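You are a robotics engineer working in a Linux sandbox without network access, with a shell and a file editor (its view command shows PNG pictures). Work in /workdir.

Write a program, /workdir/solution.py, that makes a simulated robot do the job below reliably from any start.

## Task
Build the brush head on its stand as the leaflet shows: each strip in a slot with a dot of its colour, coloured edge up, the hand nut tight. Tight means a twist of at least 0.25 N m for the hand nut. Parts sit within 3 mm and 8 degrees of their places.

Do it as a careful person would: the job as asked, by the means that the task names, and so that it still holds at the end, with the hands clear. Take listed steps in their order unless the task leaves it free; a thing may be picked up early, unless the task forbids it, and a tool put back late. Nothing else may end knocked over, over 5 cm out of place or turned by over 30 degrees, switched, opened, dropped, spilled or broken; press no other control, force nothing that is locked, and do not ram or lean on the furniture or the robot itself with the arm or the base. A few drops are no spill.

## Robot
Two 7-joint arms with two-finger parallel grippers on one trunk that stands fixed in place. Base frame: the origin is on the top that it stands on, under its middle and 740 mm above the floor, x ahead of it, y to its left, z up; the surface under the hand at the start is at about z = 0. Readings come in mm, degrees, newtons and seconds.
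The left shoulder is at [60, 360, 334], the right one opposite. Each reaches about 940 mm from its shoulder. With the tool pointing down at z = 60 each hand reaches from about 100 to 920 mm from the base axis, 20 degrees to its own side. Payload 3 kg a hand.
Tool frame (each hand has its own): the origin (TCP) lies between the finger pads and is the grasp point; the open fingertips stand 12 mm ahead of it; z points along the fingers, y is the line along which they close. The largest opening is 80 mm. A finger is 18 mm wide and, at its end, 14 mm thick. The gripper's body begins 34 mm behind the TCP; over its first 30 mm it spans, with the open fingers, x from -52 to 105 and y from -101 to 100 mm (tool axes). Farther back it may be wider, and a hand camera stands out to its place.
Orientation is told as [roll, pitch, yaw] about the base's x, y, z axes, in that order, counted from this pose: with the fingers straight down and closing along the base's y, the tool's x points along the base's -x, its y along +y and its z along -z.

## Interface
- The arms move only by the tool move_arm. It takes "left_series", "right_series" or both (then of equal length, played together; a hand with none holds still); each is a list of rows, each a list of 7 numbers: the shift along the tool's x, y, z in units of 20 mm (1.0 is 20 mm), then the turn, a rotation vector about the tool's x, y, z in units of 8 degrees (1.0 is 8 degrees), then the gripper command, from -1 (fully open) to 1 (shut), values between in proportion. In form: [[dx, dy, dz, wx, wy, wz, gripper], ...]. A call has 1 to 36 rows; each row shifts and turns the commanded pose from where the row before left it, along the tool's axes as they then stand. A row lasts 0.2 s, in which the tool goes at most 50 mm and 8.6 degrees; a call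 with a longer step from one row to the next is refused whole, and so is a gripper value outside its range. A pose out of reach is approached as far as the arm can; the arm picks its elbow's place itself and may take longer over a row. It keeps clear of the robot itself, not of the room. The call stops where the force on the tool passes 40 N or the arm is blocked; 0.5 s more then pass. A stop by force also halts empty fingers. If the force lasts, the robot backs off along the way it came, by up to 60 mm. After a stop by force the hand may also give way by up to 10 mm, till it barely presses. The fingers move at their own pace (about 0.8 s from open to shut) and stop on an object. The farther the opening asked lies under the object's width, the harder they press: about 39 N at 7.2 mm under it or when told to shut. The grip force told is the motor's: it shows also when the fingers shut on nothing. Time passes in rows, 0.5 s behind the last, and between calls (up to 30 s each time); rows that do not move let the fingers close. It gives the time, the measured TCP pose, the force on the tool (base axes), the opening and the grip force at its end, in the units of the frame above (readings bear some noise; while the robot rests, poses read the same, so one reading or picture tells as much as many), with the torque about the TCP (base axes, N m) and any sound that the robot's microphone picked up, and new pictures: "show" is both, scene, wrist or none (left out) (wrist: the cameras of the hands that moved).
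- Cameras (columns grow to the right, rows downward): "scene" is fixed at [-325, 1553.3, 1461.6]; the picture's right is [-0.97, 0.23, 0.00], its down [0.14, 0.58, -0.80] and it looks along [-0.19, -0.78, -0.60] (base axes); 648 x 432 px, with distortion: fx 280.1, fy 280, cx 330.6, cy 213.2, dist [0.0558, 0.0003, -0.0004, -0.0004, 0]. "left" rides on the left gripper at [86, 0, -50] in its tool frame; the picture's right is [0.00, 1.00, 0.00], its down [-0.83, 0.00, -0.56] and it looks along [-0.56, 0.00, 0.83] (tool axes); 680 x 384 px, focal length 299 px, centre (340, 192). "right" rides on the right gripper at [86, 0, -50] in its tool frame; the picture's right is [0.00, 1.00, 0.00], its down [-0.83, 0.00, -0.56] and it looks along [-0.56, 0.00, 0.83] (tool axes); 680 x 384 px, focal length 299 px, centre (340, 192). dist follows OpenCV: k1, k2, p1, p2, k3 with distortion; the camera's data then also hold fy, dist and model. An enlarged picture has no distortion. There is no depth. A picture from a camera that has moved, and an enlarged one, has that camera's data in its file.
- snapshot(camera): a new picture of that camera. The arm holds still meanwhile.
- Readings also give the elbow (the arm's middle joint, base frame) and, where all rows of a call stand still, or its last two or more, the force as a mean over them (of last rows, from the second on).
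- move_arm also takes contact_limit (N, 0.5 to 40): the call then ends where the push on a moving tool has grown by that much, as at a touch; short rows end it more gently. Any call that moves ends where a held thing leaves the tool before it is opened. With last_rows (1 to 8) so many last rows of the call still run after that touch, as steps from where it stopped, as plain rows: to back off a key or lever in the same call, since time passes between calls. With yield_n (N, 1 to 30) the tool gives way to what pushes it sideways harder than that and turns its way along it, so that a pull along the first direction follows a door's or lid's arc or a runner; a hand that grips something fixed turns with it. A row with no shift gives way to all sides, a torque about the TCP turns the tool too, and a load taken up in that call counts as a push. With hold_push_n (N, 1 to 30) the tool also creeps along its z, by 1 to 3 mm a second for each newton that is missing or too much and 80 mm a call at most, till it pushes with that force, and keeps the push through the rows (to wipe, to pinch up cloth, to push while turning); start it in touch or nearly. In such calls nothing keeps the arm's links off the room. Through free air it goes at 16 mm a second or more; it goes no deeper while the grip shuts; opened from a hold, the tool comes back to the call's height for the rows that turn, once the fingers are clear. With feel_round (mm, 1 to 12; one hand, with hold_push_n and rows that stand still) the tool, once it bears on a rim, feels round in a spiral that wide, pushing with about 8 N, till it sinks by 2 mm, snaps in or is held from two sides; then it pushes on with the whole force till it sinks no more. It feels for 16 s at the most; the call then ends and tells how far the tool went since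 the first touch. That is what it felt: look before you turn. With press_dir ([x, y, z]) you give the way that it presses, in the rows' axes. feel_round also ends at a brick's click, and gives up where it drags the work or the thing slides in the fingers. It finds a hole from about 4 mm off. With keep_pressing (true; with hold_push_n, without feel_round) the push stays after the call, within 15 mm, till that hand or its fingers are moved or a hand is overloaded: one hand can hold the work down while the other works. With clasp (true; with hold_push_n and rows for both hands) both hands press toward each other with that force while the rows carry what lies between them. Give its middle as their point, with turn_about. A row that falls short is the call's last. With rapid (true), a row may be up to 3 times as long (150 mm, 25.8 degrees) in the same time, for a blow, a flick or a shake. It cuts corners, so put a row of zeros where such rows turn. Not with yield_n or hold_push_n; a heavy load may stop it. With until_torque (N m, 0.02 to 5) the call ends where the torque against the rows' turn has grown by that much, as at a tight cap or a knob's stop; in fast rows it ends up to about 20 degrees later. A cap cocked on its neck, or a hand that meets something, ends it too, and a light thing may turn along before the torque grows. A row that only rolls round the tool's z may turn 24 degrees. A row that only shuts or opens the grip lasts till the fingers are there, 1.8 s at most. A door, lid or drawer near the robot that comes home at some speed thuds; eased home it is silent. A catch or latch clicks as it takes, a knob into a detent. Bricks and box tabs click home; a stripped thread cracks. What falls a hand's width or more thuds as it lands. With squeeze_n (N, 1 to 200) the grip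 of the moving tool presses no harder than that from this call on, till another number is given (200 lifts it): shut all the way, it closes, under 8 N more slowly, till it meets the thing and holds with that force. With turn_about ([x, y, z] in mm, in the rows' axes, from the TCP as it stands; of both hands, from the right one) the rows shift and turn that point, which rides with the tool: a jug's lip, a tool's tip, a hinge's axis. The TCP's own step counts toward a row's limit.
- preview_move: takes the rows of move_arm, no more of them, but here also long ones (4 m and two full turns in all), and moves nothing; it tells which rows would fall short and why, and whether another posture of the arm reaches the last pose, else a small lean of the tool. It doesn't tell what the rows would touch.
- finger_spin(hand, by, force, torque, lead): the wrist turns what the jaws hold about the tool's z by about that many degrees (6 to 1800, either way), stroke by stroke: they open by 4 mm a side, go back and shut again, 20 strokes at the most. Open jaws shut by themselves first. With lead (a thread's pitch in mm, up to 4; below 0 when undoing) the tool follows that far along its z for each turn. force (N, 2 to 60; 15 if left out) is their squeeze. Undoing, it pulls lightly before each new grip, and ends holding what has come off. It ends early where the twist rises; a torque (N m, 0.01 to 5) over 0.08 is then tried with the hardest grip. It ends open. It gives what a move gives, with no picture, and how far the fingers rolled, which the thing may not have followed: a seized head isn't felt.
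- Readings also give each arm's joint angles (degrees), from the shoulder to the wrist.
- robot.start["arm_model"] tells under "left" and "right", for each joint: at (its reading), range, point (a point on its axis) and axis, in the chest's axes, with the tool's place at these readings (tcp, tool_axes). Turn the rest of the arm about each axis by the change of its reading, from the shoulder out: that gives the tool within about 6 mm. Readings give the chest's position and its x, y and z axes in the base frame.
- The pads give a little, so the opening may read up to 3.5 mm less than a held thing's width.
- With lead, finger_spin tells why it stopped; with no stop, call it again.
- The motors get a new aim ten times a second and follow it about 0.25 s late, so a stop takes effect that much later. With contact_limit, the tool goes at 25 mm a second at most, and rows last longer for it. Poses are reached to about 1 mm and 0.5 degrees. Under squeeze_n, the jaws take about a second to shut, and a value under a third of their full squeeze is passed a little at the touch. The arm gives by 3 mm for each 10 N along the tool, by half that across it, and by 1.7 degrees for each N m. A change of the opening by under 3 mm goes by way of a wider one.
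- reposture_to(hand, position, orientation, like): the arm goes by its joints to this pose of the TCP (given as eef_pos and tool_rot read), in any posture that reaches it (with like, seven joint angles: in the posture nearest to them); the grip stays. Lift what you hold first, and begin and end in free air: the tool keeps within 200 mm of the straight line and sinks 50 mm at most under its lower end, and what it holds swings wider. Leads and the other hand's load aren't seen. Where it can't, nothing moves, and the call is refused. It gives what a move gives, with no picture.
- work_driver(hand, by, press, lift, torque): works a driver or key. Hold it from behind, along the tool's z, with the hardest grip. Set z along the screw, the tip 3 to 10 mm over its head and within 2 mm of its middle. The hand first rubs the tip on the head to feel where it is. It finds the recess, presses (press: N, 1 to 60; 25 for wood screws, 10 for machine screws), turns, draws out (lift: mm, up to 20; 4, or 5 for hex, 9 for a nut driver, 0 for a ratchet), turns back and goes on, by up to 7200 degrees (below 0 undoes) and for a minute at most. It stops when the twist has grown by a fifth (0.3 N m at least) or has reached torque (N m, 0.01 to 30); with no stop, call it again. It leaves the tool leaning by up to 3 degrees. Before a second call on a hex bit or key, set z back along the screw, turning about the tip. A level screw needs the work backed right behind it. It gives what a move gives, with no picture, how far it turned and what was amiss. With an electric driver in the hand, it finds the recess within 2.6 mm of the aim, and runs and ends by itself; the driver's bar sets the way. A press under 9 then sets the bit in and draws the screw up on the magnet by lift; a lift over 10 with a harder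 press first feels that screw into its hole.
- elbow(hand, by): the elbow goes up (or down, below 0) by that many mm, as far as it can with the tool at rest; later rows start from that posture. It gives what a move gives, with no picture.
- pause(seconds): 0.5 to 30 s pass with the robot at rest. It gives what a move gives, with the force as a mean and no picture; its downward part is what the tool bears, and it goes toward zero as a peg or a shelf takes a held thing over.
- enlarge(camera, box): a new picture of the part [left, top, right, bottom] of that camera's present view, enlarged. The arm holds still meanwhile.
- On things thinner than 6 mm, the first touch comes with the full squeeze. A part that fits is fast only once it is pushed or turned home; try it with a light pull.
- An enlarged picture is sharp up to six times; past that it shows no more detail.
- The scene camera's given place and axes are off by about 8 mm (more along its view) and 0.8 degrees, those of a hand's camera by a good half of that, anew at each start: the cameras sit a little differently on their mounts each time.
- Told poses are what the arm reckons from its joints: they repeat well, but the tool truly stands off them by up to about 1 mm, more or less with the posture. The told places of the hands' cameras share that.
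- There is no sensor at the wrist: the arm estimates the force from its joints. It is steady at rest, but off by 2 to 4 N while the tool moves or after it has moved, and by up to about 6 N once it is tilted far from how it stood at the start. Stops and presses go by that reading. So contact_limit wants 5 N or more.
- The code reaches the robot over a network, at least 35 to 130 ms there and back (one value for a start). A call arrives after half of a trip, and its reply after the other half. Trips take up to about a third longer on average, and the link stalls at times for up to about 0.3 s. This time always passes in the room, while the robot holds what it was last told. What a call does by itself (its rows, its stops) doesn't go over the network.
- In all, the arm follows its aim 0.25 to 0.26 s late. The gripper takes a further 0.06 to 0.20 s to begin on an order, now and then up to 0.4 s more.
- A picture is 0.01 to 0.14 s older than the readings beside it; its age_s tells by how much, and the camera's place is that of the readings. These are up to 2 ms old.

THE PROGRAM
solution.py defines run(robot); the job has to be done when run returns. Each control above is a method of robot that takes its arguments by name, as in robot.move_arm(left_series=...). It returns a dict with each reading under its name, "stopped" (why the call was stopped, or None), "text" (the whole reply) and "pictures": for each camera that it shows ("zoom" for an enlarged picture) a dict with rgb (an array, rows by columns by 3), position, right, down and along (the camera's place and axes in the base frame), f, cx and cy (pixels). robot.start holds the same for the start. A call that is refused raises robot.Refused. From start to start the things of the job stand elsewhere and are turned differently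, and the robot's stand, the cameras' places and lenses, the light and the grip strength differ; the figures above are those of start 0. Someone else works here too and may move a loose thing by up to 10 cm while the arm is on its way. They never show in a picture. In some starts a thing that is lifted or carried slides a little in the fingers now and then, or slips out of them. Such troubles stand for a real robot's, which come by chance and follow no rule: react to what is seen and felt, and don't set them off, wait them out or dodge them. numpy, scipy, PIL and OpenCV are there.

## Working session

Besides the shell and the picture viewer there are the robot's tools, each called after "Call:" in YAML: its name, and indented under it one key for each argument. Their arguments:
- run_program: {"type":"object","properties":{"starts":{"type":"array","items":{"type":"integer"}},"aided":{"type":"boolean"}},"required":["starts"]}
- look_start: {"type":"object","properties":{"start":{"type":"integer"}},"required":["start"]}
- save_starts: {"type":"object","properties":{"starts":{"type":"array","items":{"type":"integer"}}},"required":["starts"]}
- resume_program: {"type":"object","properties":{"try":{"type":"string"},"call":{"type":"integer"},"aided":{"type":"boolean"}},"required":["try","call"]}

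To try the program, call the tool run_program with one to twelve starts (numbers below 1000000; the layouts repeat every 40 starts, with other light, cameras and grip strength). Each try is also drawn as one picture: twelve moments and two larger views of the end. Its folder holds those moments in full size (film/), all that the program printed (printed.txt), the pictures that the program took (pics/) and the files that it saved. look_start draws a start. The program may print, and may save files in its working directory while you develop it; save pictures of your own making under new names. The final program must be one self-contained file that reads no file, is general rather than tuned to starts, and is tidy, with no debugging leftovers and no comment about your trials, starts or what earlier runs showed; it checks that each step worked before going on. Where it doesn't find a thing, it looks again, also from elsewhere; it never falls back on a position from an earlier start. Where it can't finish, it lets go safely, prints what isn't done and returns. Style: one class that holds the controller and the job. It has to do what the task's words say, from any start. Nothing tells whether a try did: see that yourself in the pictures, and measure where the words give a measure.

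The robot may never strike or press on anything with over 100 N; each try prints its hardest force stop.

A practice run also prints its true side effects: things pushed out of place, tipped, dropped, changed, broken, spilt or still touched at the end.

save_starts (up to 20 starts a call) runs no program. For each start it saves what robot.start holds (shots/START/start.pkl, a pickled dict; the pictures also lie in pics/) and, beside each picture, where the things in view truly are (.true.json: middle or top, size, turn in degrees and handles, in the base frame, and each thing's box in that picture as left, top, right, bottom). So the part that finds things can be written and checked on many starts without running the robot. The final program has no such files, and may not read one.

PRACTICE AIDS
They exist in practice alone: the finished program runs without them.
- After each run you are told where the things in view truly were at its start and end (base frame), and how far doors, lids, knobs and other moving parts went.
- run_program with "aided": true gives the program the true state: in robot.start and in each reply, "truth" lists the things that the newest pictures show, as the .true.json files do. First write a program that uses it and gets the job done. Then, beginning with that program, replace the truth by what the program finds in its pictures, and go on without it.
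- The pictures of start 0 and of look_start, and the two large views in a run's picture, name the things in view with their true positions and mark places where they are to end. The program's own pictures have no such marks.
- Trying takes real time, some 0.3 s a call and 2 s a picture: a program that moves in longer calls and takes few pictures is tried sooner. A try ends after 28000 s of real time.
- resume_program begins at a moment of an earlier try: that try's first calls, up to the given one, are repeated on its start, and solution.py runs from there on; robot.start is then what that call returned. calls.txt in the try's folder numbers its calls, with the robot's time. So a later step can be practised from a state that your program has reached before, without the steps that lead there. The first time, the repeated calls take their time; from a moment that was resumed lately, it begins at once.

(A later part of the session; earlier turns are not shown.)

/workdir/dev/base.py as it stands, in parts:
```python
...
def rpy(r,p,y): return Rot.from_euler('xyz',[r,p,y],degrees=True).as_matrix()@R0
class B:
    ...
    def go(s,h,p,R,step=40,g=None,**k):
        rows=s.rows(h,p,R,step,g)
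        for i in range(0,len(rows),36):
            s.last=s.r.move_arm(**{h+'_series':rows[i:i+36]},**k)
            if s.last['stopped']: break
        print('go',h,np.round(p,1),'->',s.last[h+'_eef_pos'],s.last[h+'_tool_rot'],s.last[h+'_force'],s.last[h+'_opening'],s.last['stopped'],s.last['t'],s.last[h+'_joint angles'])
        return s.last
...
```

View /workdir/pics/m1.png

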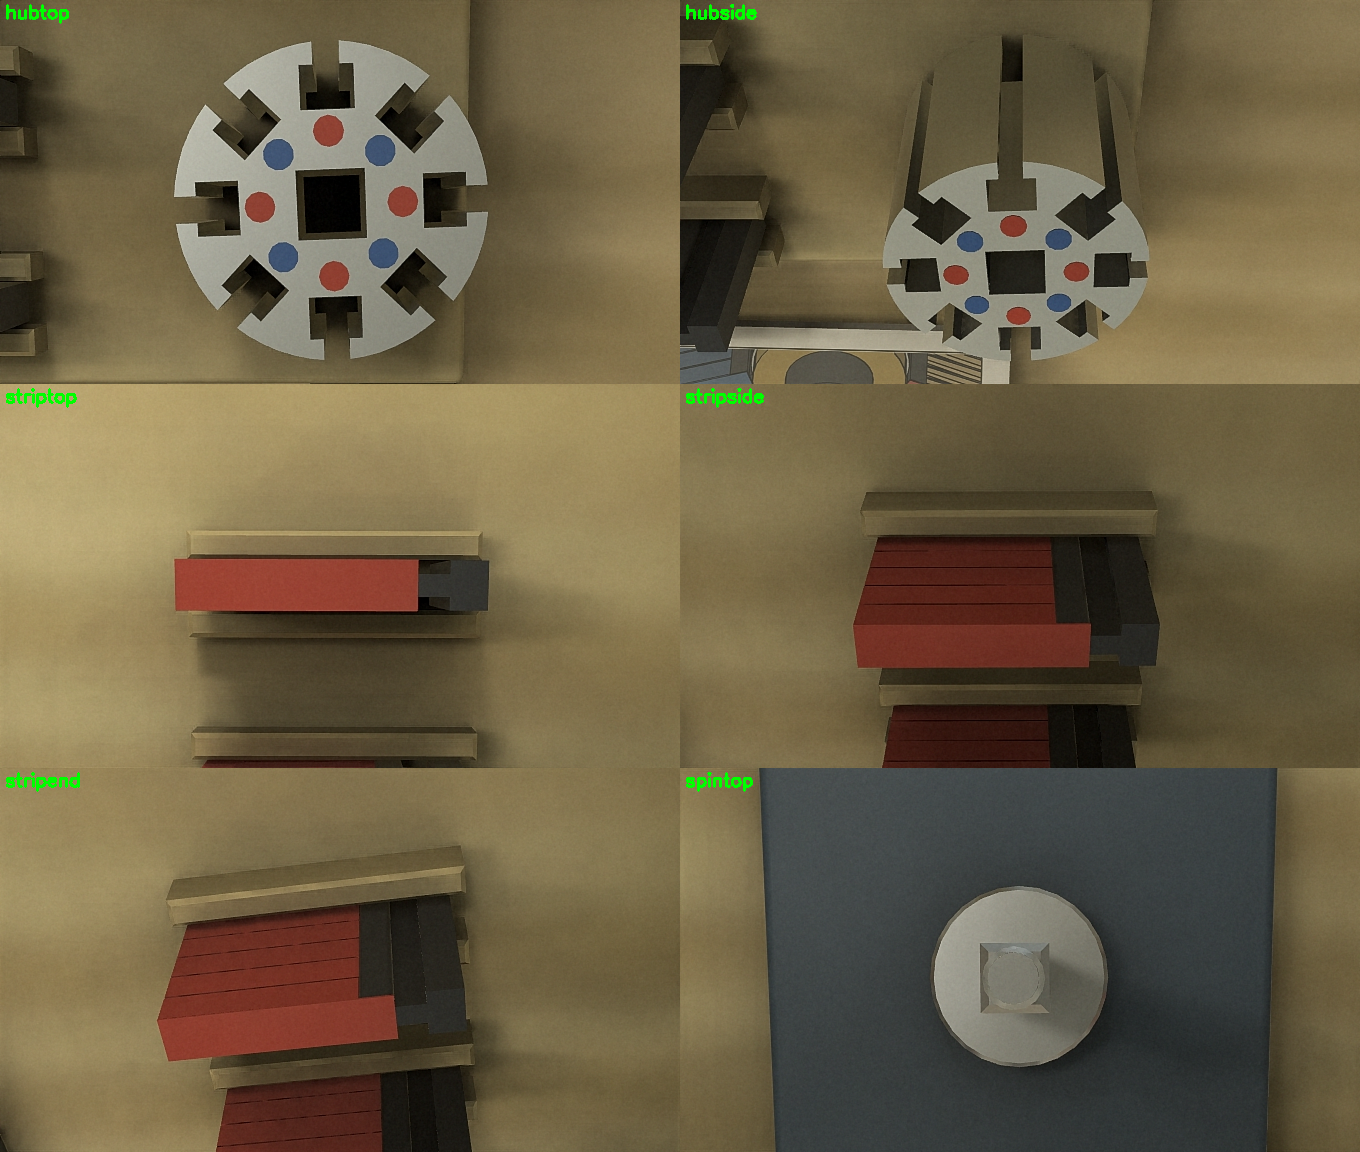

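View /workdir/pics/m2.png

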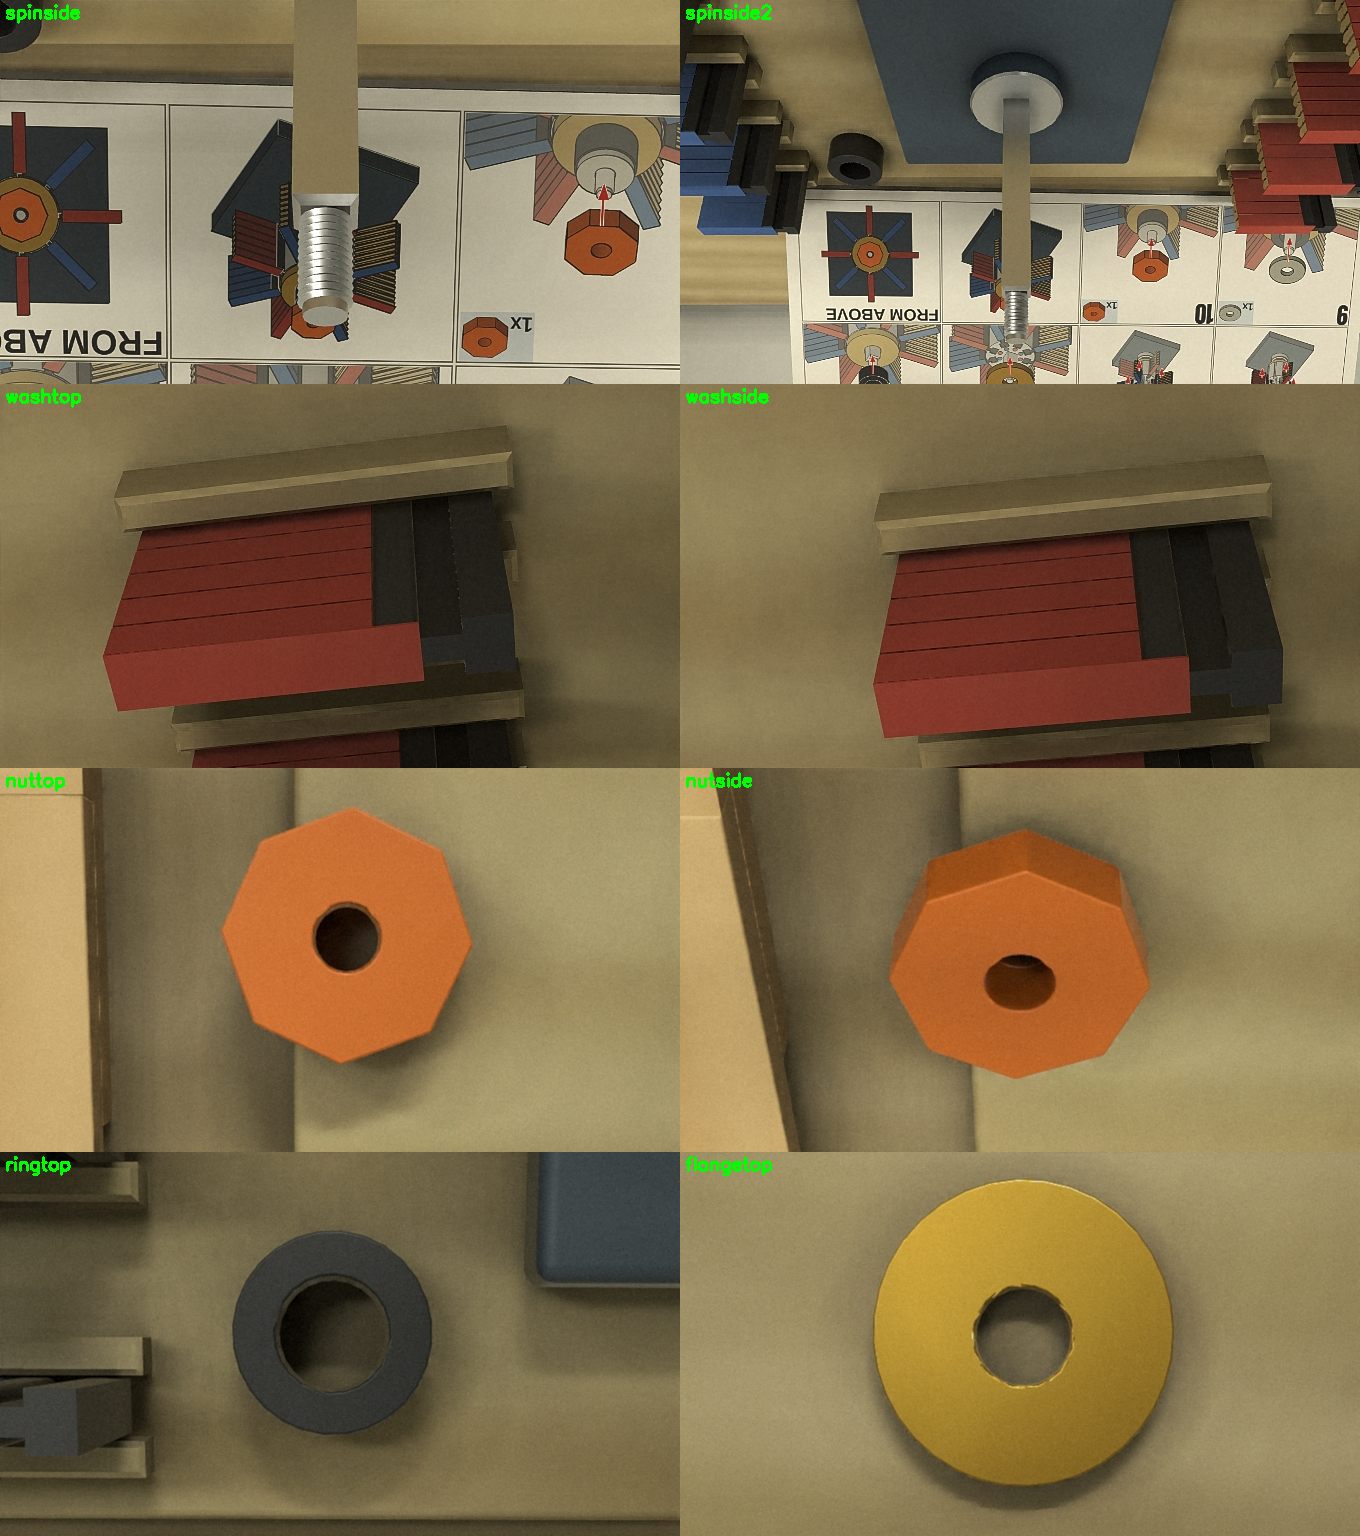

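```bash
cd /workdir; python3 -c "
import pickle,numpy as np
for s in range(40):
    d=pickle.load(open(f'shots/{s}/start.pkl','rb'))
    m=d['arm_model']; p=d['pictures']
    print(s,m['left']['point'][0],m['right']['point'][0],d['left_tool_rot'],[ (p[c]['f'],p[c]['cx'],p[c]['cy'],p[c].get('fy'),p[c].get('dist'),p[c]['rgb'].shape[:2]) for c in ('left','right')], np.round(p['left']['position']-d['left_eef_pos'],1))
"; python3 -c "
import pickle,numpy as np,cv2
ims=[]
for s in [23,39,2,22,26,12]:
    d=pickle.load(open(f'shots/{s}/start.pkl','rb'))
    ims.append(d['pictures']['scene']['rgb'][:,:,::-1])
cv2.imwrite('pics/m1.png',np.vstack([np.hstack(ims[i:i+2]) for i in range(0,6,2)]))
"
```

```text
0 [60.0, 360.0, 0.0] [60.0, -360.0, 0.0] [-0.1, 0.0, 0.2] [(299.0, 340.0, 192.0, None, None, (384, 680)), (299.0, 340.0, 192.0, None, None, (384, 680))] [-85.7   0.   51.4]
1 [60.0, 360.0, 0.0] [60.0, -360.0, 0.0] [0.0, 0.0, 0.0] [(299.0, 340.0, 192.0, None, None, (384, 680)), (299.0, 340.0, 192.0, None, None, (384, 680))] [-86.2  -0.7  51.6]
2 [60.0, 360.0, 0.0] [60.0, -360.0, 0.0] [0.0, 0.0, 0.0] [(299.0, 340.0, 192.0, None, None, (384, 680)), (299.0, 340.0, 192.0, None, None, (384, 680))] [-86.6  -0.7  51.5]
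3 [60.0, 360.0, 0.0] [60.0, -360.0, 0.0] [0.0, 0.0, 0.0] [(299.0, 340.0, 192.0, None, None, (384, 680)), (299.0, 340.0, 192.0, None, None, (384, 680))] [-86.1   0.5  51.2]
4 [60.0, 360.0, 0.0] [60.0, -360.0, 0.0] [0.0, 0.0, 0.0] [(299.0, 340.0, 192.0, None, None, (384, 680)), (299.0, 340.0, 192.0, None, None, (384, 680))] [-86.9  -0.4  51.4]
5 [60.0, 360.0, 0.0] [60.0, -360.0, 0.0] [0.0, 0.0, 0.0] [(299.0, 340.0, 192.0, None, None, (384, 680)), (299.0, 340.0, 192.0, None, None, (384, 680))] [-85.9  -0.4  51.3]
6 [60.0, 360.0, 0.0] [60.0, -360.0, 0.0] [0.0, 0.0, 0.0] [(299.0, 340.0, 192.0, None, None, (384, 680)), (299.0, 340.0, 192.0, None, None, (384, 680))] [-85.4   0.3  51.6]
7 [60.0, 360.0, 0.0] [60.0, -360.0, 0.0] [0.1, 0.0, 0.0] [(299.0, 340.0, 192.0, None, None, (384, 680)), (299.0, 340.0, 192.0, None, None, (384, 680))] [-85.8  -0.6  51.5]
8 [60.0, 360.0, 0.0] [60.0, -360.0, 0.0] [0.0, 0.0, 0.0] [(299.0, 340.0, 192.0, None, None, (384, 680)), (299.0, 340.0, 192.0, None, None, (384, 680))] [-86.8   0.4  51.2]
9 [60.0, 360.0, 0.0] [60.0, -360.0, 0.0] [0.0, 0.0, 0.1] [(299.0, 340.0, 192.0, None, None, (384, 680)), (299.0, 340.0, 192.0, None, None, (384, 680))] [-86.9  -0.1  51.5]
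10 [60.0, 360.0, 0.0] [60.0, -360.0, 0.0] [0.0, 0.0, 0.0] [(299.0, 340.0, 192.0, None, None, (384, 680)), (299.0, 340.0, 192.0, None, None, (384, 680))] [-86.1   0.4  50.9]
11 [60.0, 360.0, 0.0] [60.0, -360.0, 0.0] [-0.1, -0.2, 0.0] [(299.0, 340.0, 192.0, None, None, (384, 680)), (299.0, 340.0, 192.0, None, None, (384, 680))] [-86.4  -0.7  51.3]
12 [60.0, 360.0, 0.0] [60.0, -360.0, 0.0] [0.0, 0.0, 0.0] [(299.0, 340.0, 192.0, None, None, (384, 680)), (299.0, 340.0, 192.0, None, None, (384, 680))] [-85.6   0.2  51.4]
13 [60.0, 360.0, 0.0] [60.0, -360.0, 0.0] [0.0, 0.0, 0.1] [(299.0, 340.0, 192.0, None, None, (384, 680)), (299.0, 340.0, 192.0, None, None, (384, 680))] [-85.9  -0.5  51.2]
14 [60.0, 360.0, 0.0] [60.0, -360.0, 0.0] [0.0, 0.0, 0.3] [(299.0, 340.0, 192.0, None, None, (384, 680)), (299.0, 340.0, 192.0, None, None, (384, 680))] [-85.8  -0.5  51.2]
15 [60.0, 360.0, 0.0] [60.0, -360.0, 0.0] [0.0, 0.0, 0.0] [(299.0, 340.0, 192.0, None, None, (384, 680)), (299.0, 340.0, 192.0, None, None, (384, 680))] [-86.4  -0.5  51.4]
16 [60.0, 360.0, 0.0] [60.0, -360.0, 0.0] [0.0, 0.0, 0.1] [(299.0, 340.0, 192.0, None, None, (384, 680)), (299.0, 340.0, 192.0, None, None, (384, 680))] [-86.6   0.1  51. ]
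17 [60.0, 360.0, 0.0] [60.0, -360.0, 0.0] [0.0, 0.1, 0.1] [(299.0, 340.0, 192.0, None, None, (384, 680)), (299.0, 340.0, 192.0, None, None, (384, 680))] [-85.8  -0.3  51.7]
18 [60.0, 360.0, 0.0] [60.0, -360.0, 0.0] [0.0, 0.0, 0.1] [(299.0, 340.0, 192.0, None, None, (384, 680)), (299.0, 340.0, 192.0, None, None, (384, 680))] [-85.8   0.   51.5]
19 [60.0, 360.0, 0.0] [60.0, -360.0, 0.0] [0.0, 0.0, 0.0] [(299.0, 340.0, 192.0, None, None, (384, 680)), (299.0, 340.0, 192.0, None, None, (384, 680))] [-86.    0.5  51.3]
20 [60.0, 360.0, 0.0] [60.0, -360.0, 0.0] [0.0, 0.0, 0.0] [(299.0, 340.0, 192.0, None, None, (384, 680)), (299.0, 340.0, 192.0, None, None, (384, 680))] [-86.    0.3  50.8]
21 [60.0, 360.0, 0.0] [60.0, -360.0, 0.0] [0.0, 0.0, 0.0] [(299.0, 340.0, 192.0, None, None, (384, 680)), (299.0, 340.0, 192.0, None, None, (384, 680))] [-86.6  -0.5  51.4]
22 [60.0, 360.0, 0.0] [60.0, -360.0, 0.0] [0.0, 0.0, 0.0] [(299.0, 340.0, 192.0, None, None, (384, 680)), (299.0, 340.0, 192.0, None, None, (384, 680))] [-86.5   0.3  51.5]
23 [60.0, 360.0, 0.0] [60.0, -360.0, 0.0] [-0.1, 0.0, 0.0] [(299.0, 340.0, 192.0, None, None, (384, 680)), (299.0, 340.0, 192.0, None, None, (384, 680))] [-86.5   0.3  51.3]
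24 [60.0, 360.0, 0.0] [60.0, -360.0, 0.0] [-0.1, -0.1, 0.1] [(299.0, 340.0, 192.0, None, None, (384, 680)), (299.0, 340.0, 192.0, None, None, (384, 680))] [-85.8  -0.7  50.8]
25 [60.0, 360.0, 0.0] [60.0, -360.0, 0.0] [0.0, 0.0, 0.0] [(299.0, 340.0, 192.0, None, None, (384, 680)), (299.0, 340.0, 192.0, None, None, (384, 680))] [-85.4  -0.1  51.8]
26 [60.0, 360.0, 0.0] [60.0, -360.0, 0.0] [0.0, 0.0, 0.0] [(299.0, 340.0, 192.0, None, None, (384, 680)), (299.0, 340.0, 192.0, None, None, (384, 680))] [-85.8   0.7  51.7]
27 [60.0, 360.0, 0.0] [60.0, -360.0, 0.0] [0.0, -0.1, 0.0] [(299.0, 340.0, 192.0, None, None, (384, 680)), (299.0, 340.0, 192.0, None, None, (384, 680))] [-85.4   0.2  51.1]
28 [60.0, 360.0, 0.0] [60.0, -360.0, 0.0] [0.0, 0.0, 0.0] [(299.0, 340.0, 192.0, None, None, (384, 680)), (299.0, 340.0, 192.0, None, None, (384, 680))] [-87.    0.   51.1]
29 [60.0, 360.0, 0.0] [60.0, -360.0, 0.0] [0.0, 0.0, 0.1] [(299.0, 340.0, 192.0, None, None, (384, 680)), (299.0, 340.0, 192.0, None, None, (384, 680))] [-86.7  -0.4  51.5]
30 [60.0, 360.0, 0.0] [60.0, -360.0, 0.0] [0.0, 0.0, -0.1] [(299.0, 340.0, 192.0, None, None, (384, 680)), (299.0, 340.0, 192.0, None, None, (384, 680))] [-86.3  -0.3  50.9]
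31 [60.0, 360.0, 0.0] [60.0, -360.0, 0.0] [-0.1, 0.1, 0.1] [(299.0, 340.0, 192.0, None, None, (384, 680)), (299.0, 340.0, 192.0, None, None, (384, 680))] [-85.7  -0.1  51.6]
32 [60.0, 360.0, 0.0] [60.0, -360.0, 0.0] [0.0, 0.0, 0.0] [(299.0, 340.0, 192.0, None, None, (384, 680)), (299.0, 340.0, 192.0, None, None, (384, 680))] [-86.7   0.   50.9]
33 [60.0, 360.0, 0.0] [60.0, -360.0, 0.0] [0.0, 0.0, -0.1] [(299.0, 340.0, 192.0, None, None, (384, 680)), (299.0, 340.0, 192.0, None, None, (384, 680))] [-86.6   0.1  51.2]
34 [60.0, 360.0, 0.0] [60.0, -360.0, 0.0] [0.0, 0.0, 0.1] [(299.0, 340.0, 192.0, None, None, (384, 680)), (299.0, 340.0, 192.0, None, None, (384, 680))] [-87.2   0.   51.2]
35 [60.0, 360.0, 0.0] [60.0, -360.0, 0.0] [0.0, 0.0, 0.0] [(299.0, 340.0, 192.0, None, None, (384, 680)), (299.0, 340.0, 192.0, None, None, (384, 680))] [-86.3   0.3  51.2]
36 [60.0, 360.0, 0.0] [60.0, -360.0, 0.0] [-0.1, 0.1, 0.2] [(299.0, 340.0, 192.0, None, None, (384, 680)), (299.0, 340.0, 192.0, None, None, (384, 680))] [-86.2  -0.8  51.5]
37 [60.0, 360.0, 0.0] [60.0, -360.0, 0.0] [0.1, 0.1, 0.1] [(299.0, 340.0, 192.0, None, None, (384, 680)), (299.0, 340.0, 192.0, None, None, (384, 680))] [-85.7  -0.8  51.3]
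38 [60.0, 360.0, 0.0] [60.0, -360.0, 0.0] [0.0, 0.0, 0.0] [(299.0, 340.0, 192.0, None, None, (384, 680)), (299.0, 340.0, 192.0, None, None, (384, 680))] [-86.    0.7  51.4]
39 [60.0, 360.0, 0.0] [60.0, -360.0, 0.0] [0.0, 0.0, 0.0] [(299.0, 340.0, 192.0, None, None, (384, 680)), (299.0, 340.0, 192.0, None, None, (384, 680))] [-86.6   0.5  51.2]
```

View /workdir/pics/m1.png

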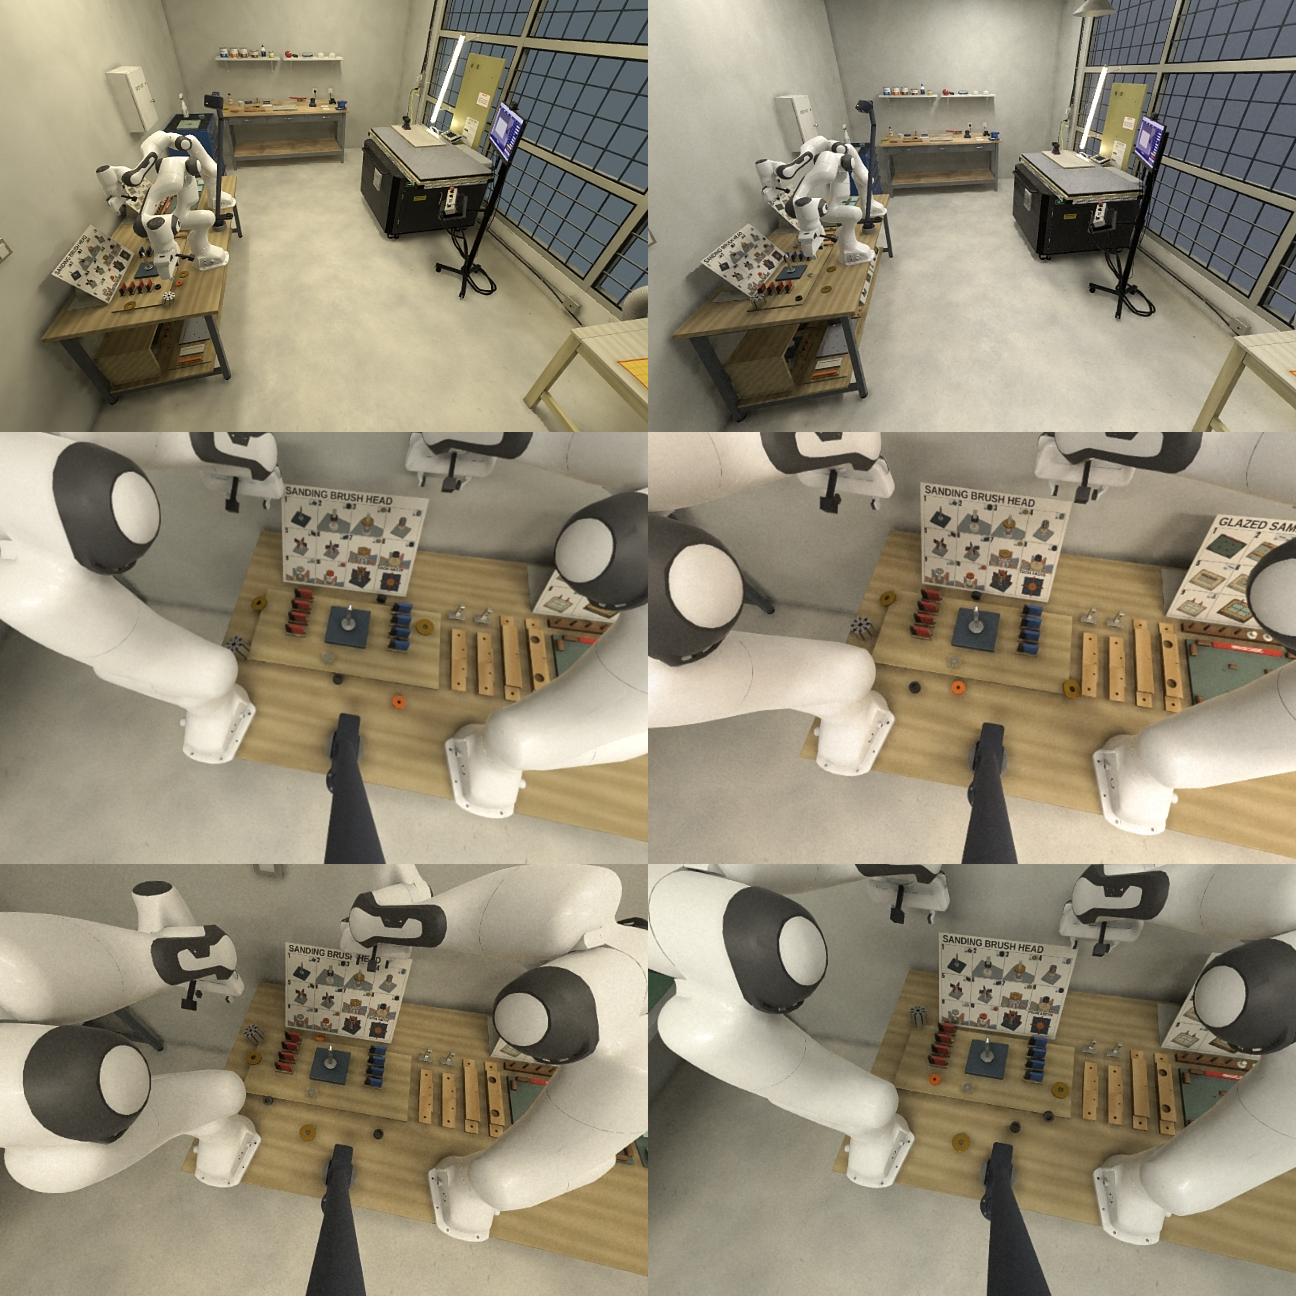

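```bash
cd /workdir; cat dev/base.py > solution.py; cat >> solution.py <<'E'
def run(robot):
    b=B(robot)
    b.go('left',[512,434,380],rpy(0,0,0))
    b.go('right',[556,-62,380],rpy(0,0,0))
    b.go('right',[365,95,250],rpy(0,0,0))
    def P(tag,o): 
        b.last=o; print(tag,o['t'],o['right_eef_pos'],o['right_tool_rot'],o['right_force'],o['right_ft_torque'],o['right_opening'])
    for i in range(4): P('pause',robot.pause(seconds=0.5))
    for i in range(3): P('zero',robot.move_arm(right_series=[[0,0,0,0,0,0,-1]]))
    for i in range(5): P('x+.3',robot.move_arm(right_series=[[-0.015,0,0,0,0,0,-1]]))
    for i in range(5): P('x-.3',robot.move_arm(right_series=[[0.015,0,0,0,0,0,-1]]))
    for i in range(3): P('y+1',robot.move_arm(right_series=[[0,0.05,0,0,0,0,-1]]))
    for i in range(3): P('y-1',robot.move_arm(right_series=[[0,-0.05,0,0,0,0,-1]]))
    for i in range(3): P('z-5',robot.move_arm(right_series=[[0,0,0.25,0,0,0,-1]]))
    for i in range(3): P('yaw',robot.move_arm(right_series=[[0,0,0,0,0,0.05,-1]]))
    P('z-20',robot.move_arm(right_series=[[0,0,0.25,0,0,0,-1]]*4,contact_limit=8))
    print(b.last.keys()); print(b.last['text'])
    print(robot.preview_move(right_series=[[0,10,0,0,0,0,-1],[0,20,0,0,0,0,-1],[0,20,0,0,0,0,-1]]))
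    print(robot.preview_move(left_series=[[12,0,0,0,0,0,-1],[0,0,10,0,0,0,-1],[4,0,0,0,0,0,-1]]))
    print(robot.preview_move(left_series=[[1,0,0,0,0,0,-1]]))
    for g in (0,-0.5,0.5,0.9,1,-1): P('g%s'%g,robot.move_arm(right_series=[[0,0,0,0,0,0,g]]))
    o=robot.reposture_to(hand='left',position=[300,400,200],orientation=[0,0,0]); print(o['text'])
    o=robot.reposture_to(hand='left',position=[203,379,100],orientation=[0,0,0]); print(o['text'])
E
```

```text
(no output)
```

Call:
run_program:
  starts: [0]

```text
start 0: the program crashed; ended at 36 s after 43 calls; force stops 0; side effects: none; picture: runs/006_start0/film.png
truly, at the start (base frame, mm): slotted hub middle [428.0, 354.0, 37.0], turned 92.0 degrees; end flange middle [203.0, 379.0, 13.0], turned 176.0 degrees; spacer ring middle [438.0, -2.0, 20.0], turned -108.0 degrees; red brush strip middle [318.0, 255.0, 37.0], turned -90.0 degrees; blue brush strip middle [318.0, -65.0, 37.0], turned -90.0 degrees; red brush strip middle [362.0, 255.0, 37.0], turned -90.0 degrees; blue brush strip middle [362.0, -65.0, 37.0], turned -90.0 degrees; red brush strip middle [406.0, 255.0, 37.0], turned -90.0 degrees; blue brush strip middle [406.0, -65.0, 37.0], turned -90.0 degrees; red brush strip middle [450.0, 255.0, 37.0], turned -90.0 degrees; blue brush strip middle [450.0, -65.0, 37.0], turned -90.0 degrees; hand nut middle [342.0, -186.0, 20.0], turned 133.0 degrees; leaflet middle [596.0, 138.0, 133.0], turned -92.0 degrees; cup hinge middle [470.0, -245.0, 31.0], turned -90.0 degrees; dressing stand middle [365.0, 95.0, 85.0], turned -90.0 degrees; cup hinge middle [470.0, -325.0, 31.0], turned -90.0 degrees
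truly, at the end (base frame, mm): slotted hub middle [428.0, 354.0, 37.0], turned 92.0 degrees; end flange middle [203.0, 379.0, 13.0], turned 176.0 degrees; spacer ring middle [438.0, -2.0, 20.0], turned -108.0 degrees; red brush strip middle [318.0, 255.0, 37.0], turned -90.0 degrees; blue brush strip middle [318.0, -65.0, 37.0], turned -90.0 degrees; red brush strip middle [362.0, 255.0, 37.0], turned -90.0 degrees; blue brush strip middle [362.0, -65.0, 37.0], turned -90.0 degrees; red brush strip middle [406.0, 255.0, 37.0], turned -90.0 degrees; blue brush strip middle [406.0, -65.0, 37.0], turned -90.0 degrees; red brush strip middle [450.0, 255.0, 37.0], turned -90.0 degrees; blue brush strip middle [450.0, -65.0, 37.0], turned -90.0 degrees; hand nut middle [342.0, -186.0, 20.0], turned 133.0 degrees; dressing stand middle [365.0, 95.0, 85.0], turned -90.0 degrees; brush head kit board middle [340.0, 95.0, 12.0], turned -90.0 degrees; leaflet middle [596.0, 138.0, 133.0], turned -92.0 degrees; cup hinge middle [470.0, -245.0, 31.0], turned -90.0 degrees
, 130.3, 0.3, 67.2, -9.4]
left_elbow: [45.0, 355.9, 660.0]
right_eef_pos: [365.1, 96.3, 214.9]
right_tool_rot: [0.0, 0.0, -1.4]
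right_force: [-0.1, 0.3, 1.9]
right_ft_torque: [0.12, -0.13, 0.19]
right_opening: 80.0
right_gripper_force: 0.0
right_joint angles: [38.5, 9.3, 18.0, 125.8, -4.0, 45.4, 60.5]
right_elbow: [145.0, -260.0, 633.0]
right joints allow a turn about the tool's z of: [60.0, -300.0]
chest position: [0.0, -0.2, 333.9]
chest axes: [[1.0, 0.0, 0.0], [0.0, 1.0, 0.0], [0.0, 0.0, 1.0]]
{'stopped': None, 'text': 'right hand would fall short: row 2, 3 (row 2: the arm is stretched; short by 317.0 mm and 0.0 degrees; no clear posture reaches the last pose from here)', 'right hand would fall short': 'row 2, 3 (row 2: the arm is stretched; short by 317.0 mm and 0.0 degrees; no clear posture reaches the last pose from here)', 'pictures': {}}
{'stopped': None, 'text': "left hand would fall short: row 2, 3 (row 2: the arm would meet the robot's body; short by 84.0 mm and 0.0 degrees; no clear posture reaches the last pose from here)", 'left hand would fall short': "row 2, 3 (row 2: the arm would meet the robot's body; short by 84.0 mm and 0.0 degrees; no clear posture reaches the last pose from here)", 'pictures': {}}
{'stopped': None, 'text': 'every row is in reach', 'every row is in reach': '', 'pictures': {}}
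g0 29.8 [365.1, 96.3, 215.0] [0.0, 0.0, -1.4] [0.0, 0.1, 1.3] [0.14, -0.1, 0.18] 40.0
g-0.5 30.7 [365.1, 96.3, 214.9] [0.0, 0.0, -1.4] [-0.2, 0.2, 1.6] [0.13, -0.12, 0.17] 60.2
g0.5 31.9 [365.1, 96.3, 214.9] [0.0, 0.0, -1.4] [0.2, -0.1, 1.4] [0.16, -0.09, 0.17] 19.8
g0.9 32.8 [365.1, 96.3, 214.8] [0.0, 0.0, -1.4] [-0.1, -0.1, 1.3] [0.16, -0.14, 0.19] 3.8
g1 34.0 [365.1, 96.3, 214.8] [0.0, 0.0, -1.4] [-0.2, -0.1, 1.9] [0.16, -0.13, 0.19] 0.0
g-1 35.6 [365.3, 96.3, 215.6] [-0.1, 0.0, -1.4] [-1.4, -0.5, 0.2] [0.22, -0.27, 0.18] 79.7
Traceback (most recent call last):
  File "solution.py", line 68, in run
    o=robot.reposture_to(hand='left',position=[300,400,200],orientation=[0,0,0]); print(o['text'])
Refused: it found no way there; nothing moved
```

```bash
cd /workdir; cat $(ls -d runs/*/ | tail -1)printed.txt | cut -c1-900
```

```text
go left [512 434 380] -> [511.8, 434.4, 380.5] [-0.1, 0.0, 0.2] [0.6, 2.1, -0.6] 80.0 None 1.2 [-10.1, -17.5, 0.7, 130.3, 0.3, 67.2, -9.4]
go right [556 -62 380] -> [556.0, -63.0, 379.7] [0.0, 0.0, 0.0] [0.9, -0.8, 0.9] 80.0 None 2.1 [25.3, 3.5, 5.8, 107.1, -0.4, 69.4, 31.2]
go right [365  95 250] -> [364.9, 96.5, 250.2] [0.0, -0.1, 0.0] [-1.2, 0.0, 1.7] 80.0 None 4.2 [38.3, 6.0, 18.3, 124.2, -2.5, 50.2, 58.0]
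pause 5.3 [365.3, 96.2, 250.4] [0.0, 0.0, 0.1] [-2.0, 0.3, 0.5] [0.19, -0.31, 0.18] 80.0
pause 6.3 [365.3, 96.2, 250.3] [0.0, 0.0, 0.1] [-1.6, 0.1, 0.7] [0.2, -0.26, 0.18] 80.0
pause 7.4 [365.3, 96.2, 250.3] [0.0, 0.0, 0.1] [-1.9, 0.3, 0.6] [0.19, -0.27, 0.18] 80.0
pause 8.4 [365.3, 96.2, 250.3] [0.0, 0.0, 0.1] [-2.1, 0.3, 0.7] [0.2, -0.3, 0.19] 80.0
zero 9.2 [365.3, 96.2, 250.3] [0.0, 0.0, 0.1] [-2.1, -0.1, 0.7] [0.23, -0.29, 0.19] 80.0
zero 9.9 [365.3, 96.2, 250.3] [0.0, 0.0, 0.1] [-2.4, 0.0, 0.6] [0.22, -0.32, 0.2] 80.0
zero 10.7 [365.3, 96.2, 250.3] [0.0, 0.0, 0.1] [-2.3, -0.2, 0.5] [0.25, -0.31, 0.19] 80.0
x+.3 11.4 [365.3, 96.2, 250.3] [0.0, 0.0, 0.1] [-2.0, -0.1, 0.7] [0.23, -0.29, 0.18] 80.0
x+.3 12.2 [365.3, 96.2, 250.3] [0.0, 0.0, 0.1] [-1.9, -0.1, 0.8] [0.22, -0.27, 0.18] 80.0
x+.3 12.9 [366.5, 95.8, 250.5] [0.0, 0.0, 0.1] [-1.4, 0.1, 0.8] [0.14, -0.22, 0.19] 80.0
x+.3 13.7 [366.4, 95.8, 250.5] [0.0, 0.0, 0.1] [-1.3, 0.4, 1.1] [0.11, -0.22, 0.19] 80.0
x+.3 14.4 [366.4, 95.8, 250.5] [0.0, 0.0, 0.1] [-1.5, 0.1, 1.3] [0.12, -0.22, 0.19] 80.0
x-.3 15.1 [366.4, 95.8, 250.5] [0.0, 0.0, 0.1] [-0.9, 0.1, 1.5] [0.13, -0.15, 0.16] 80.0
x-.3 15.9 [366.4, 95.8, 250.5] [0.0, 0.0, 0.1] [-1.3, 0.2, 1.3] [0.12, -0.2, 0.15] 80.0
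x-.3 16.6 [365.1, 96.3, 250.2] [0.0, 0.0, 0.1] [-0.5, 0.8, 1.6] [0.07, -0.16, 0.14] 80.0
x-.3 17.4 [365.2, 96.3, 250.2] [0.0, 0.0, 0.1] [-0.3, 0.5, 1.5] [0.1, -0.15, 0.13] 80.0
x-.3 18.2 [365.2, 96.3, 250.2] [0.0, 0.0, 0.1] [0.1, 0.5, 1.6] [0.11, -0.12, 0.13] 80.0
y+1 18.9 [365.7, 97.1, 250.2] [0.0, 0.0, 0.1] [1.2, 1.6, 0.2] [0.03, -0.03, 0.1] 80.0
y+1 19.7 [364.8, 98.3, 250.3] [0.0, 0.0, 0.1] [1.2, 0.0, 0.5] [0.25, -0.09, 0.06] 80.0
y+1 20.4 [364.9, 99.0, 250.0] [0.0, 0.0, 0.1] [-0.1, -0.2, 1.0] [0.26, -0.27, -0.01] 80.0
y-1 21.1 [365.1, 98.0, 250.2] [0.0, 0.0, 0.1] [0.5, -0.2, 1.3] [0.22, -0.16, -0.04] 80.0
y-1 21.9 [364.7, 97.0, 250.4] [0.0, 0.0, 0.1] [0.3, 1.0, 1.9] [0.02, -0.27, -0.05] 80.0
y-1 22.6 [365.5, 95.8, 250.1] [0.0, 0.0, 0.1] [1.4, 0.3, 1.6] [0.03, -0.07, 0.03] 80.0
z-5 23.4 [365.4, 95.8, 245.0] [0.0, 0.0, 0.1] [-1.6, -0.2, -0.1] [0.03, -0.39, 0.16] 80.0
z-5 24.1 [364.6, 96.4, 240.5] [0.0, 0.0, 0.1] [0.5, 0.1, 1.1] [-0.01, -0.22, 0.1] 80.0
z-5 24.9 [365.3, 96.3, 235.1] [0.0, 0.0, 0.1] [-1.9, 0.1, 1.2] [-0.15, -0.43, 0.12] 80.0
yaw 25.6 [365.3, 96.3, 235.2] [0.0, 0.0, -0.4] [-1.4, -1.2, 0.6] [0.01, -0.36, 0.13] 80.0
yaw 26.4 [365.3, 96.3, 235.1] [0.0, 0.0, -1.0] [-2.5, -0.4, 0.6] [-0.08, -0.5, 0.14] 80.0
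yaw 27.1 [365.3, 96.3, 235.1] [0.0, 0.0, -1.5] [-1.8, -0.3, 1.5] [-0.09, -0.41, 0.13] 80.0
z-20 28.5 [365.1, 96.3, 214.9] [0.0, 0.0, -1.4] [-0.1, 0.3, 1.9] [0.12, -0.13, 0.19] 80.0
dict_keys(['stopped', 'text', 't', 'left_eef_pos', 'left_tool_rot', 'left_force', 'left_ft_torque', 'left_opening', 'left_gripper_force', 'left_joint angles', 'left_elbow', 'right_eef_pos', 'right_tool_rot', 'right_force', 'right_ft_torque', 'right_opening', 'right_gripper_force', 'right_joint angles', 'right_elbow', "right joints allow a turn about the tool's z of", 'chest position', 'chest axes', 'pictures'])
t: 28.5
left_eef_pos: [511.9, 434.0, 380.0]
left_tool_rot: [-0.1, 0.0, 0.2]
left_force: [1.7, 1.7, -0.2]
left_ft_torque: [-0.25, 0.19, -0.06]
left_opening: 80.0
left_gripper_force: 0.2
left_joint angles: [-10.1, -17.4, 0.7, 130.3, 0.3, 67.2, -9.4]
left_elbow: [45.0, 355.9, 660.0]
right_eef_pos: [365.1, 96.3, 214.9]
right_tool_rot: [0.0, 0.0, -1.4]
right_force: [-0.1, 0.3, 1.9]
right_ft_torque: [0.12, -0.13, 0.19]
right_opening: 80.0
right_gripper_force: 0.0
right_joint angles: [38.5, 9.3, 18.0, 125.8, -4.0, 45.4, 60.5]
right_elbow: [145.0, -260.0, 633.0]
right joints allow a turn about the tool's z of: [60.0, -300.0]
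chest position: [0.0, -0.2, 333.9]
chest axes: [[1.0, 0.0, 0.0], [0.0, 1.0, 0.0], [0.0, 0.0, 1.0]]
{'stopped': None, 'text': 'right hand would fall short: row 2, 3 (row 2: the arm is stretched; short by 317.0 mm and 0.0 degrees; no clear posture reaches the last pose from here)', 'right hand would fall short': 'row 2, 3 (row 2: the arm is stretched; short by 317.0 mm and 0.0 degrees; no clear posture reaches the last pose from here)', 'pictures': {}}
{'stopped': None, 'text': "left hand would fall short: row 2, 3 (row 2: the arm would meet the robot's body; short by 84.0 mm and 0.0 degrees; no clear posture reaches the last pose from here)", 'left hand would fall short': "row 2, 3 (row 2: the arm would meet the robot's body; short by 84.0 mm and 0.0 degrees; no clear posture reaches the last pose from here)", 'pictures': {}}
{'stopped': None, 'text': 'every row is in reach', 'every row is in reach': '', 'pictures': {}}
g0 29.8 [365.1, 96.3, 215.0] [0.0, 0.0, -1.4] [0.0, 0.1, 1.3] [0.14, -0.1, 0.18] 40.0
g-0.5 30.7 [365.1, 96.3, 214.9] [0.0, 0.0, -1.4] [-0.2, 0.2, 1.6] [0.13, -0.12, 0.17] 60.2
g0.5 31.9 [365.1, 96.3, 214.9] [0.0, 0.0, -1.4] [0.2, -0.1, 1.4] [0.16, -0.09, 0.17] 19.8
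g0.9 32.8 [365.1, 96.3, 214.8] [0.0, 0.0, -1.4] [-0.1, -0.1, 1.3] [0.16, -0.14, 0.19] 3.8
g1 34.0 [365.1, 96.3, 214.8] [0.0, 0.0, -1.4] [-0.2, -0.1, 1.9] [0.16, -0.13, 0.19] 0.0
g-1 35.6 [365.3, 96.3, 215.6] [-0.1, 0.0, -1.4] [-1.4, -0.5, 0.2] [0.22, -0.27, 0.18] 79.7
Traceback (most recent call last):
  File "solution.py", line 68, in run
    o=robot.reposture_to(hand='left',position=[300,400,200],orientation=[0,0,0]); print(o['text'])
Refused: it found no way there; nothing moved
```

```bash
cd /workdir; cat > dev/base.py <<'E'
import numpy as np, cv2, pickle
from scipy.spatial.transform import Rotation as Rot
R0=np.diag([-1.,1,-1])
def rpy(r,p,y): return Rot.from_euler('xyz',[r,p,y],degrees=True).as_matrix()@R0
class B:
    def __init__(s,robot):
        s.r=robot; s.last=robot.start; s.g={h:(1 if s.last[h+'_gripper_force']>5 else 1-s.last[h+'_opening']/40) for h in ('left','right')}
        s.cmd={h:s.pose(h) for h in ('left','right')}
    def pose(s,h):
        return np.array(s.last[h+'_eef_pos'],float), rpy(*s.last[h+'_tool_rot'])
    def rows(s,h,p,R,step=40,n=None):
        p0,Ra=s.cmd[h]
        p=np.array(p,float)
        rv=Rot.from_matrix(Ra.T@R).as_rotvec()
        if n is None: n=int(max(1,np.ceil(np.linalg.norm(p-p0)/step),np.ceil(np.degrees(np.linalg.norm(rv))/8)))
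        out=[];Rc=Ra
        for i in range(n):
            d=Rc.T@(p-p0)/n
            out.append([*(d/20),*(np.degrees(rv)/n/8),float(np.clip(s.g[h],-1,1))])
            Rc=Rc@Rot.from_rotvec(rv/n).as_matrix()
        return [[float(x) for x in r] for r in out]
    def rep(s,tag,h):
        o=s.last; print(tag,h,o[h+'_eef_pos'],o[h+'_tool_rot'],'F',o[h+'_force'],'T',o[h+'_ft_torque'],o[h+'_opening'],o[h+'_gripper_force'],o['stopped'],o['t'],{k:v for k,v in o.items() if 'sound' in k or 'short' in k or 'felt' in k or 'feel' in k})
    def go(s,h,p,R=None,step=40,n=None,**k):
        if R is None: R=s.cmd[h][1]
        rows=s.rows(h,p,R,step,n)
        for i in range(0,len(rows),36):
            s.last=s.r.move_arm(**{h+'_series':rows[i:i+36]},**k)
            if s.last['stopped']: break
        s.cmd[h]=(np.array(p,float),R)
        if s.last['stopped'] or np.linalg.norm(s.pose(h)[0]-p)>5: s.cmd[h]=s.pose(h)
        s.rep('go %s'%np.round(p,1),h)
        return s.last
    def grip(s,h,w,**k):
        s.g[h]=1-w/40
        s.last=s.r.move_arm(**{h+'_series':[[0,0,0,0,0,0,s.g[h]]]},**k); s.rep('grip',h)
    def snap(s,h,name):
        o=s.r.snapshot(camera=h); pic=o['pictures'][h]
        pickle.dump((pic,s.last),open(name+'.pkl','wb')); return pic
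    def zoom(s,h,box,name):
        o=s.r.enlarge(camera=h,box=[float(x) for x in box]); pic=o['pictures']['zoom']
        pickle.dump((pic,s.last),open(name+'.pkl','wb')); return pic
    def zoomat(s,h,target,half,name):
        p,R=s.pose(h); q=R.T@(np.array(target)-p)-[86,0,-51.3]
        d=q@[-0.5627,0,0.8266]; u=340+299*q[1]/d; v=192+299*(q@[-0.8266,0,-0.5627])/d
        w=min(max(299*half/d,32),190); W=w*680/384; u=np.clip(u,W,680-W); v=np.clip(v,w,384-w)
        return s.zoom(h,[u-W,v-w,u+W,v+w],name)
E
cat dev/base.py > solution.py; cat >> solution.py <<'E'
def run(robot):
    b=B(robot)
    b.go('left',[512,434,380],rpy(0,0,0))
    b.go('right',[556,-62,380],rpy(0,0,0))
    b.go('right',[362,-100,250],rpy(0,0,90))
    b.go('right',[250,140,110],rpy(0,0,60))
    b.zoomat('right',[250,140,24],30,'wash')
    b.go('right',[250,140,250],rpy(0,0,60))
    b.go('right',[362,-80,250],rpy(0,0,90))
    b.grip('right',25)
    b.go('right',[362,-80,80])
    b.snap('right','pre')
    b.go('right',[362,-80,56],step=10,contact_limit=10)
    b.grip('right',0)
    b.snap('right','held')
    b.go('right',[362,-80,250])
    b.snap('right','held2')
    b.go('right',[400,-60,330],rpy(0,0,0))
    b.go('left',[420,240,400],rpy(0,-50,-90))
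    b.snap('left','g1')
    b.zoomat('left',[390,-60,310],45,'s1')
    b.go('right',[400,-60,330],rpy(0,0,90))
    b.snap('left','g2')
    b.zoomat('left',[400,-40,310],35,'s2')
    b.go('right',[400,-60,330],rpy(0,-50,90))
    b.zoomat('left',[400,-30,340],35,'s3')
E
```

```text
(no output)
```

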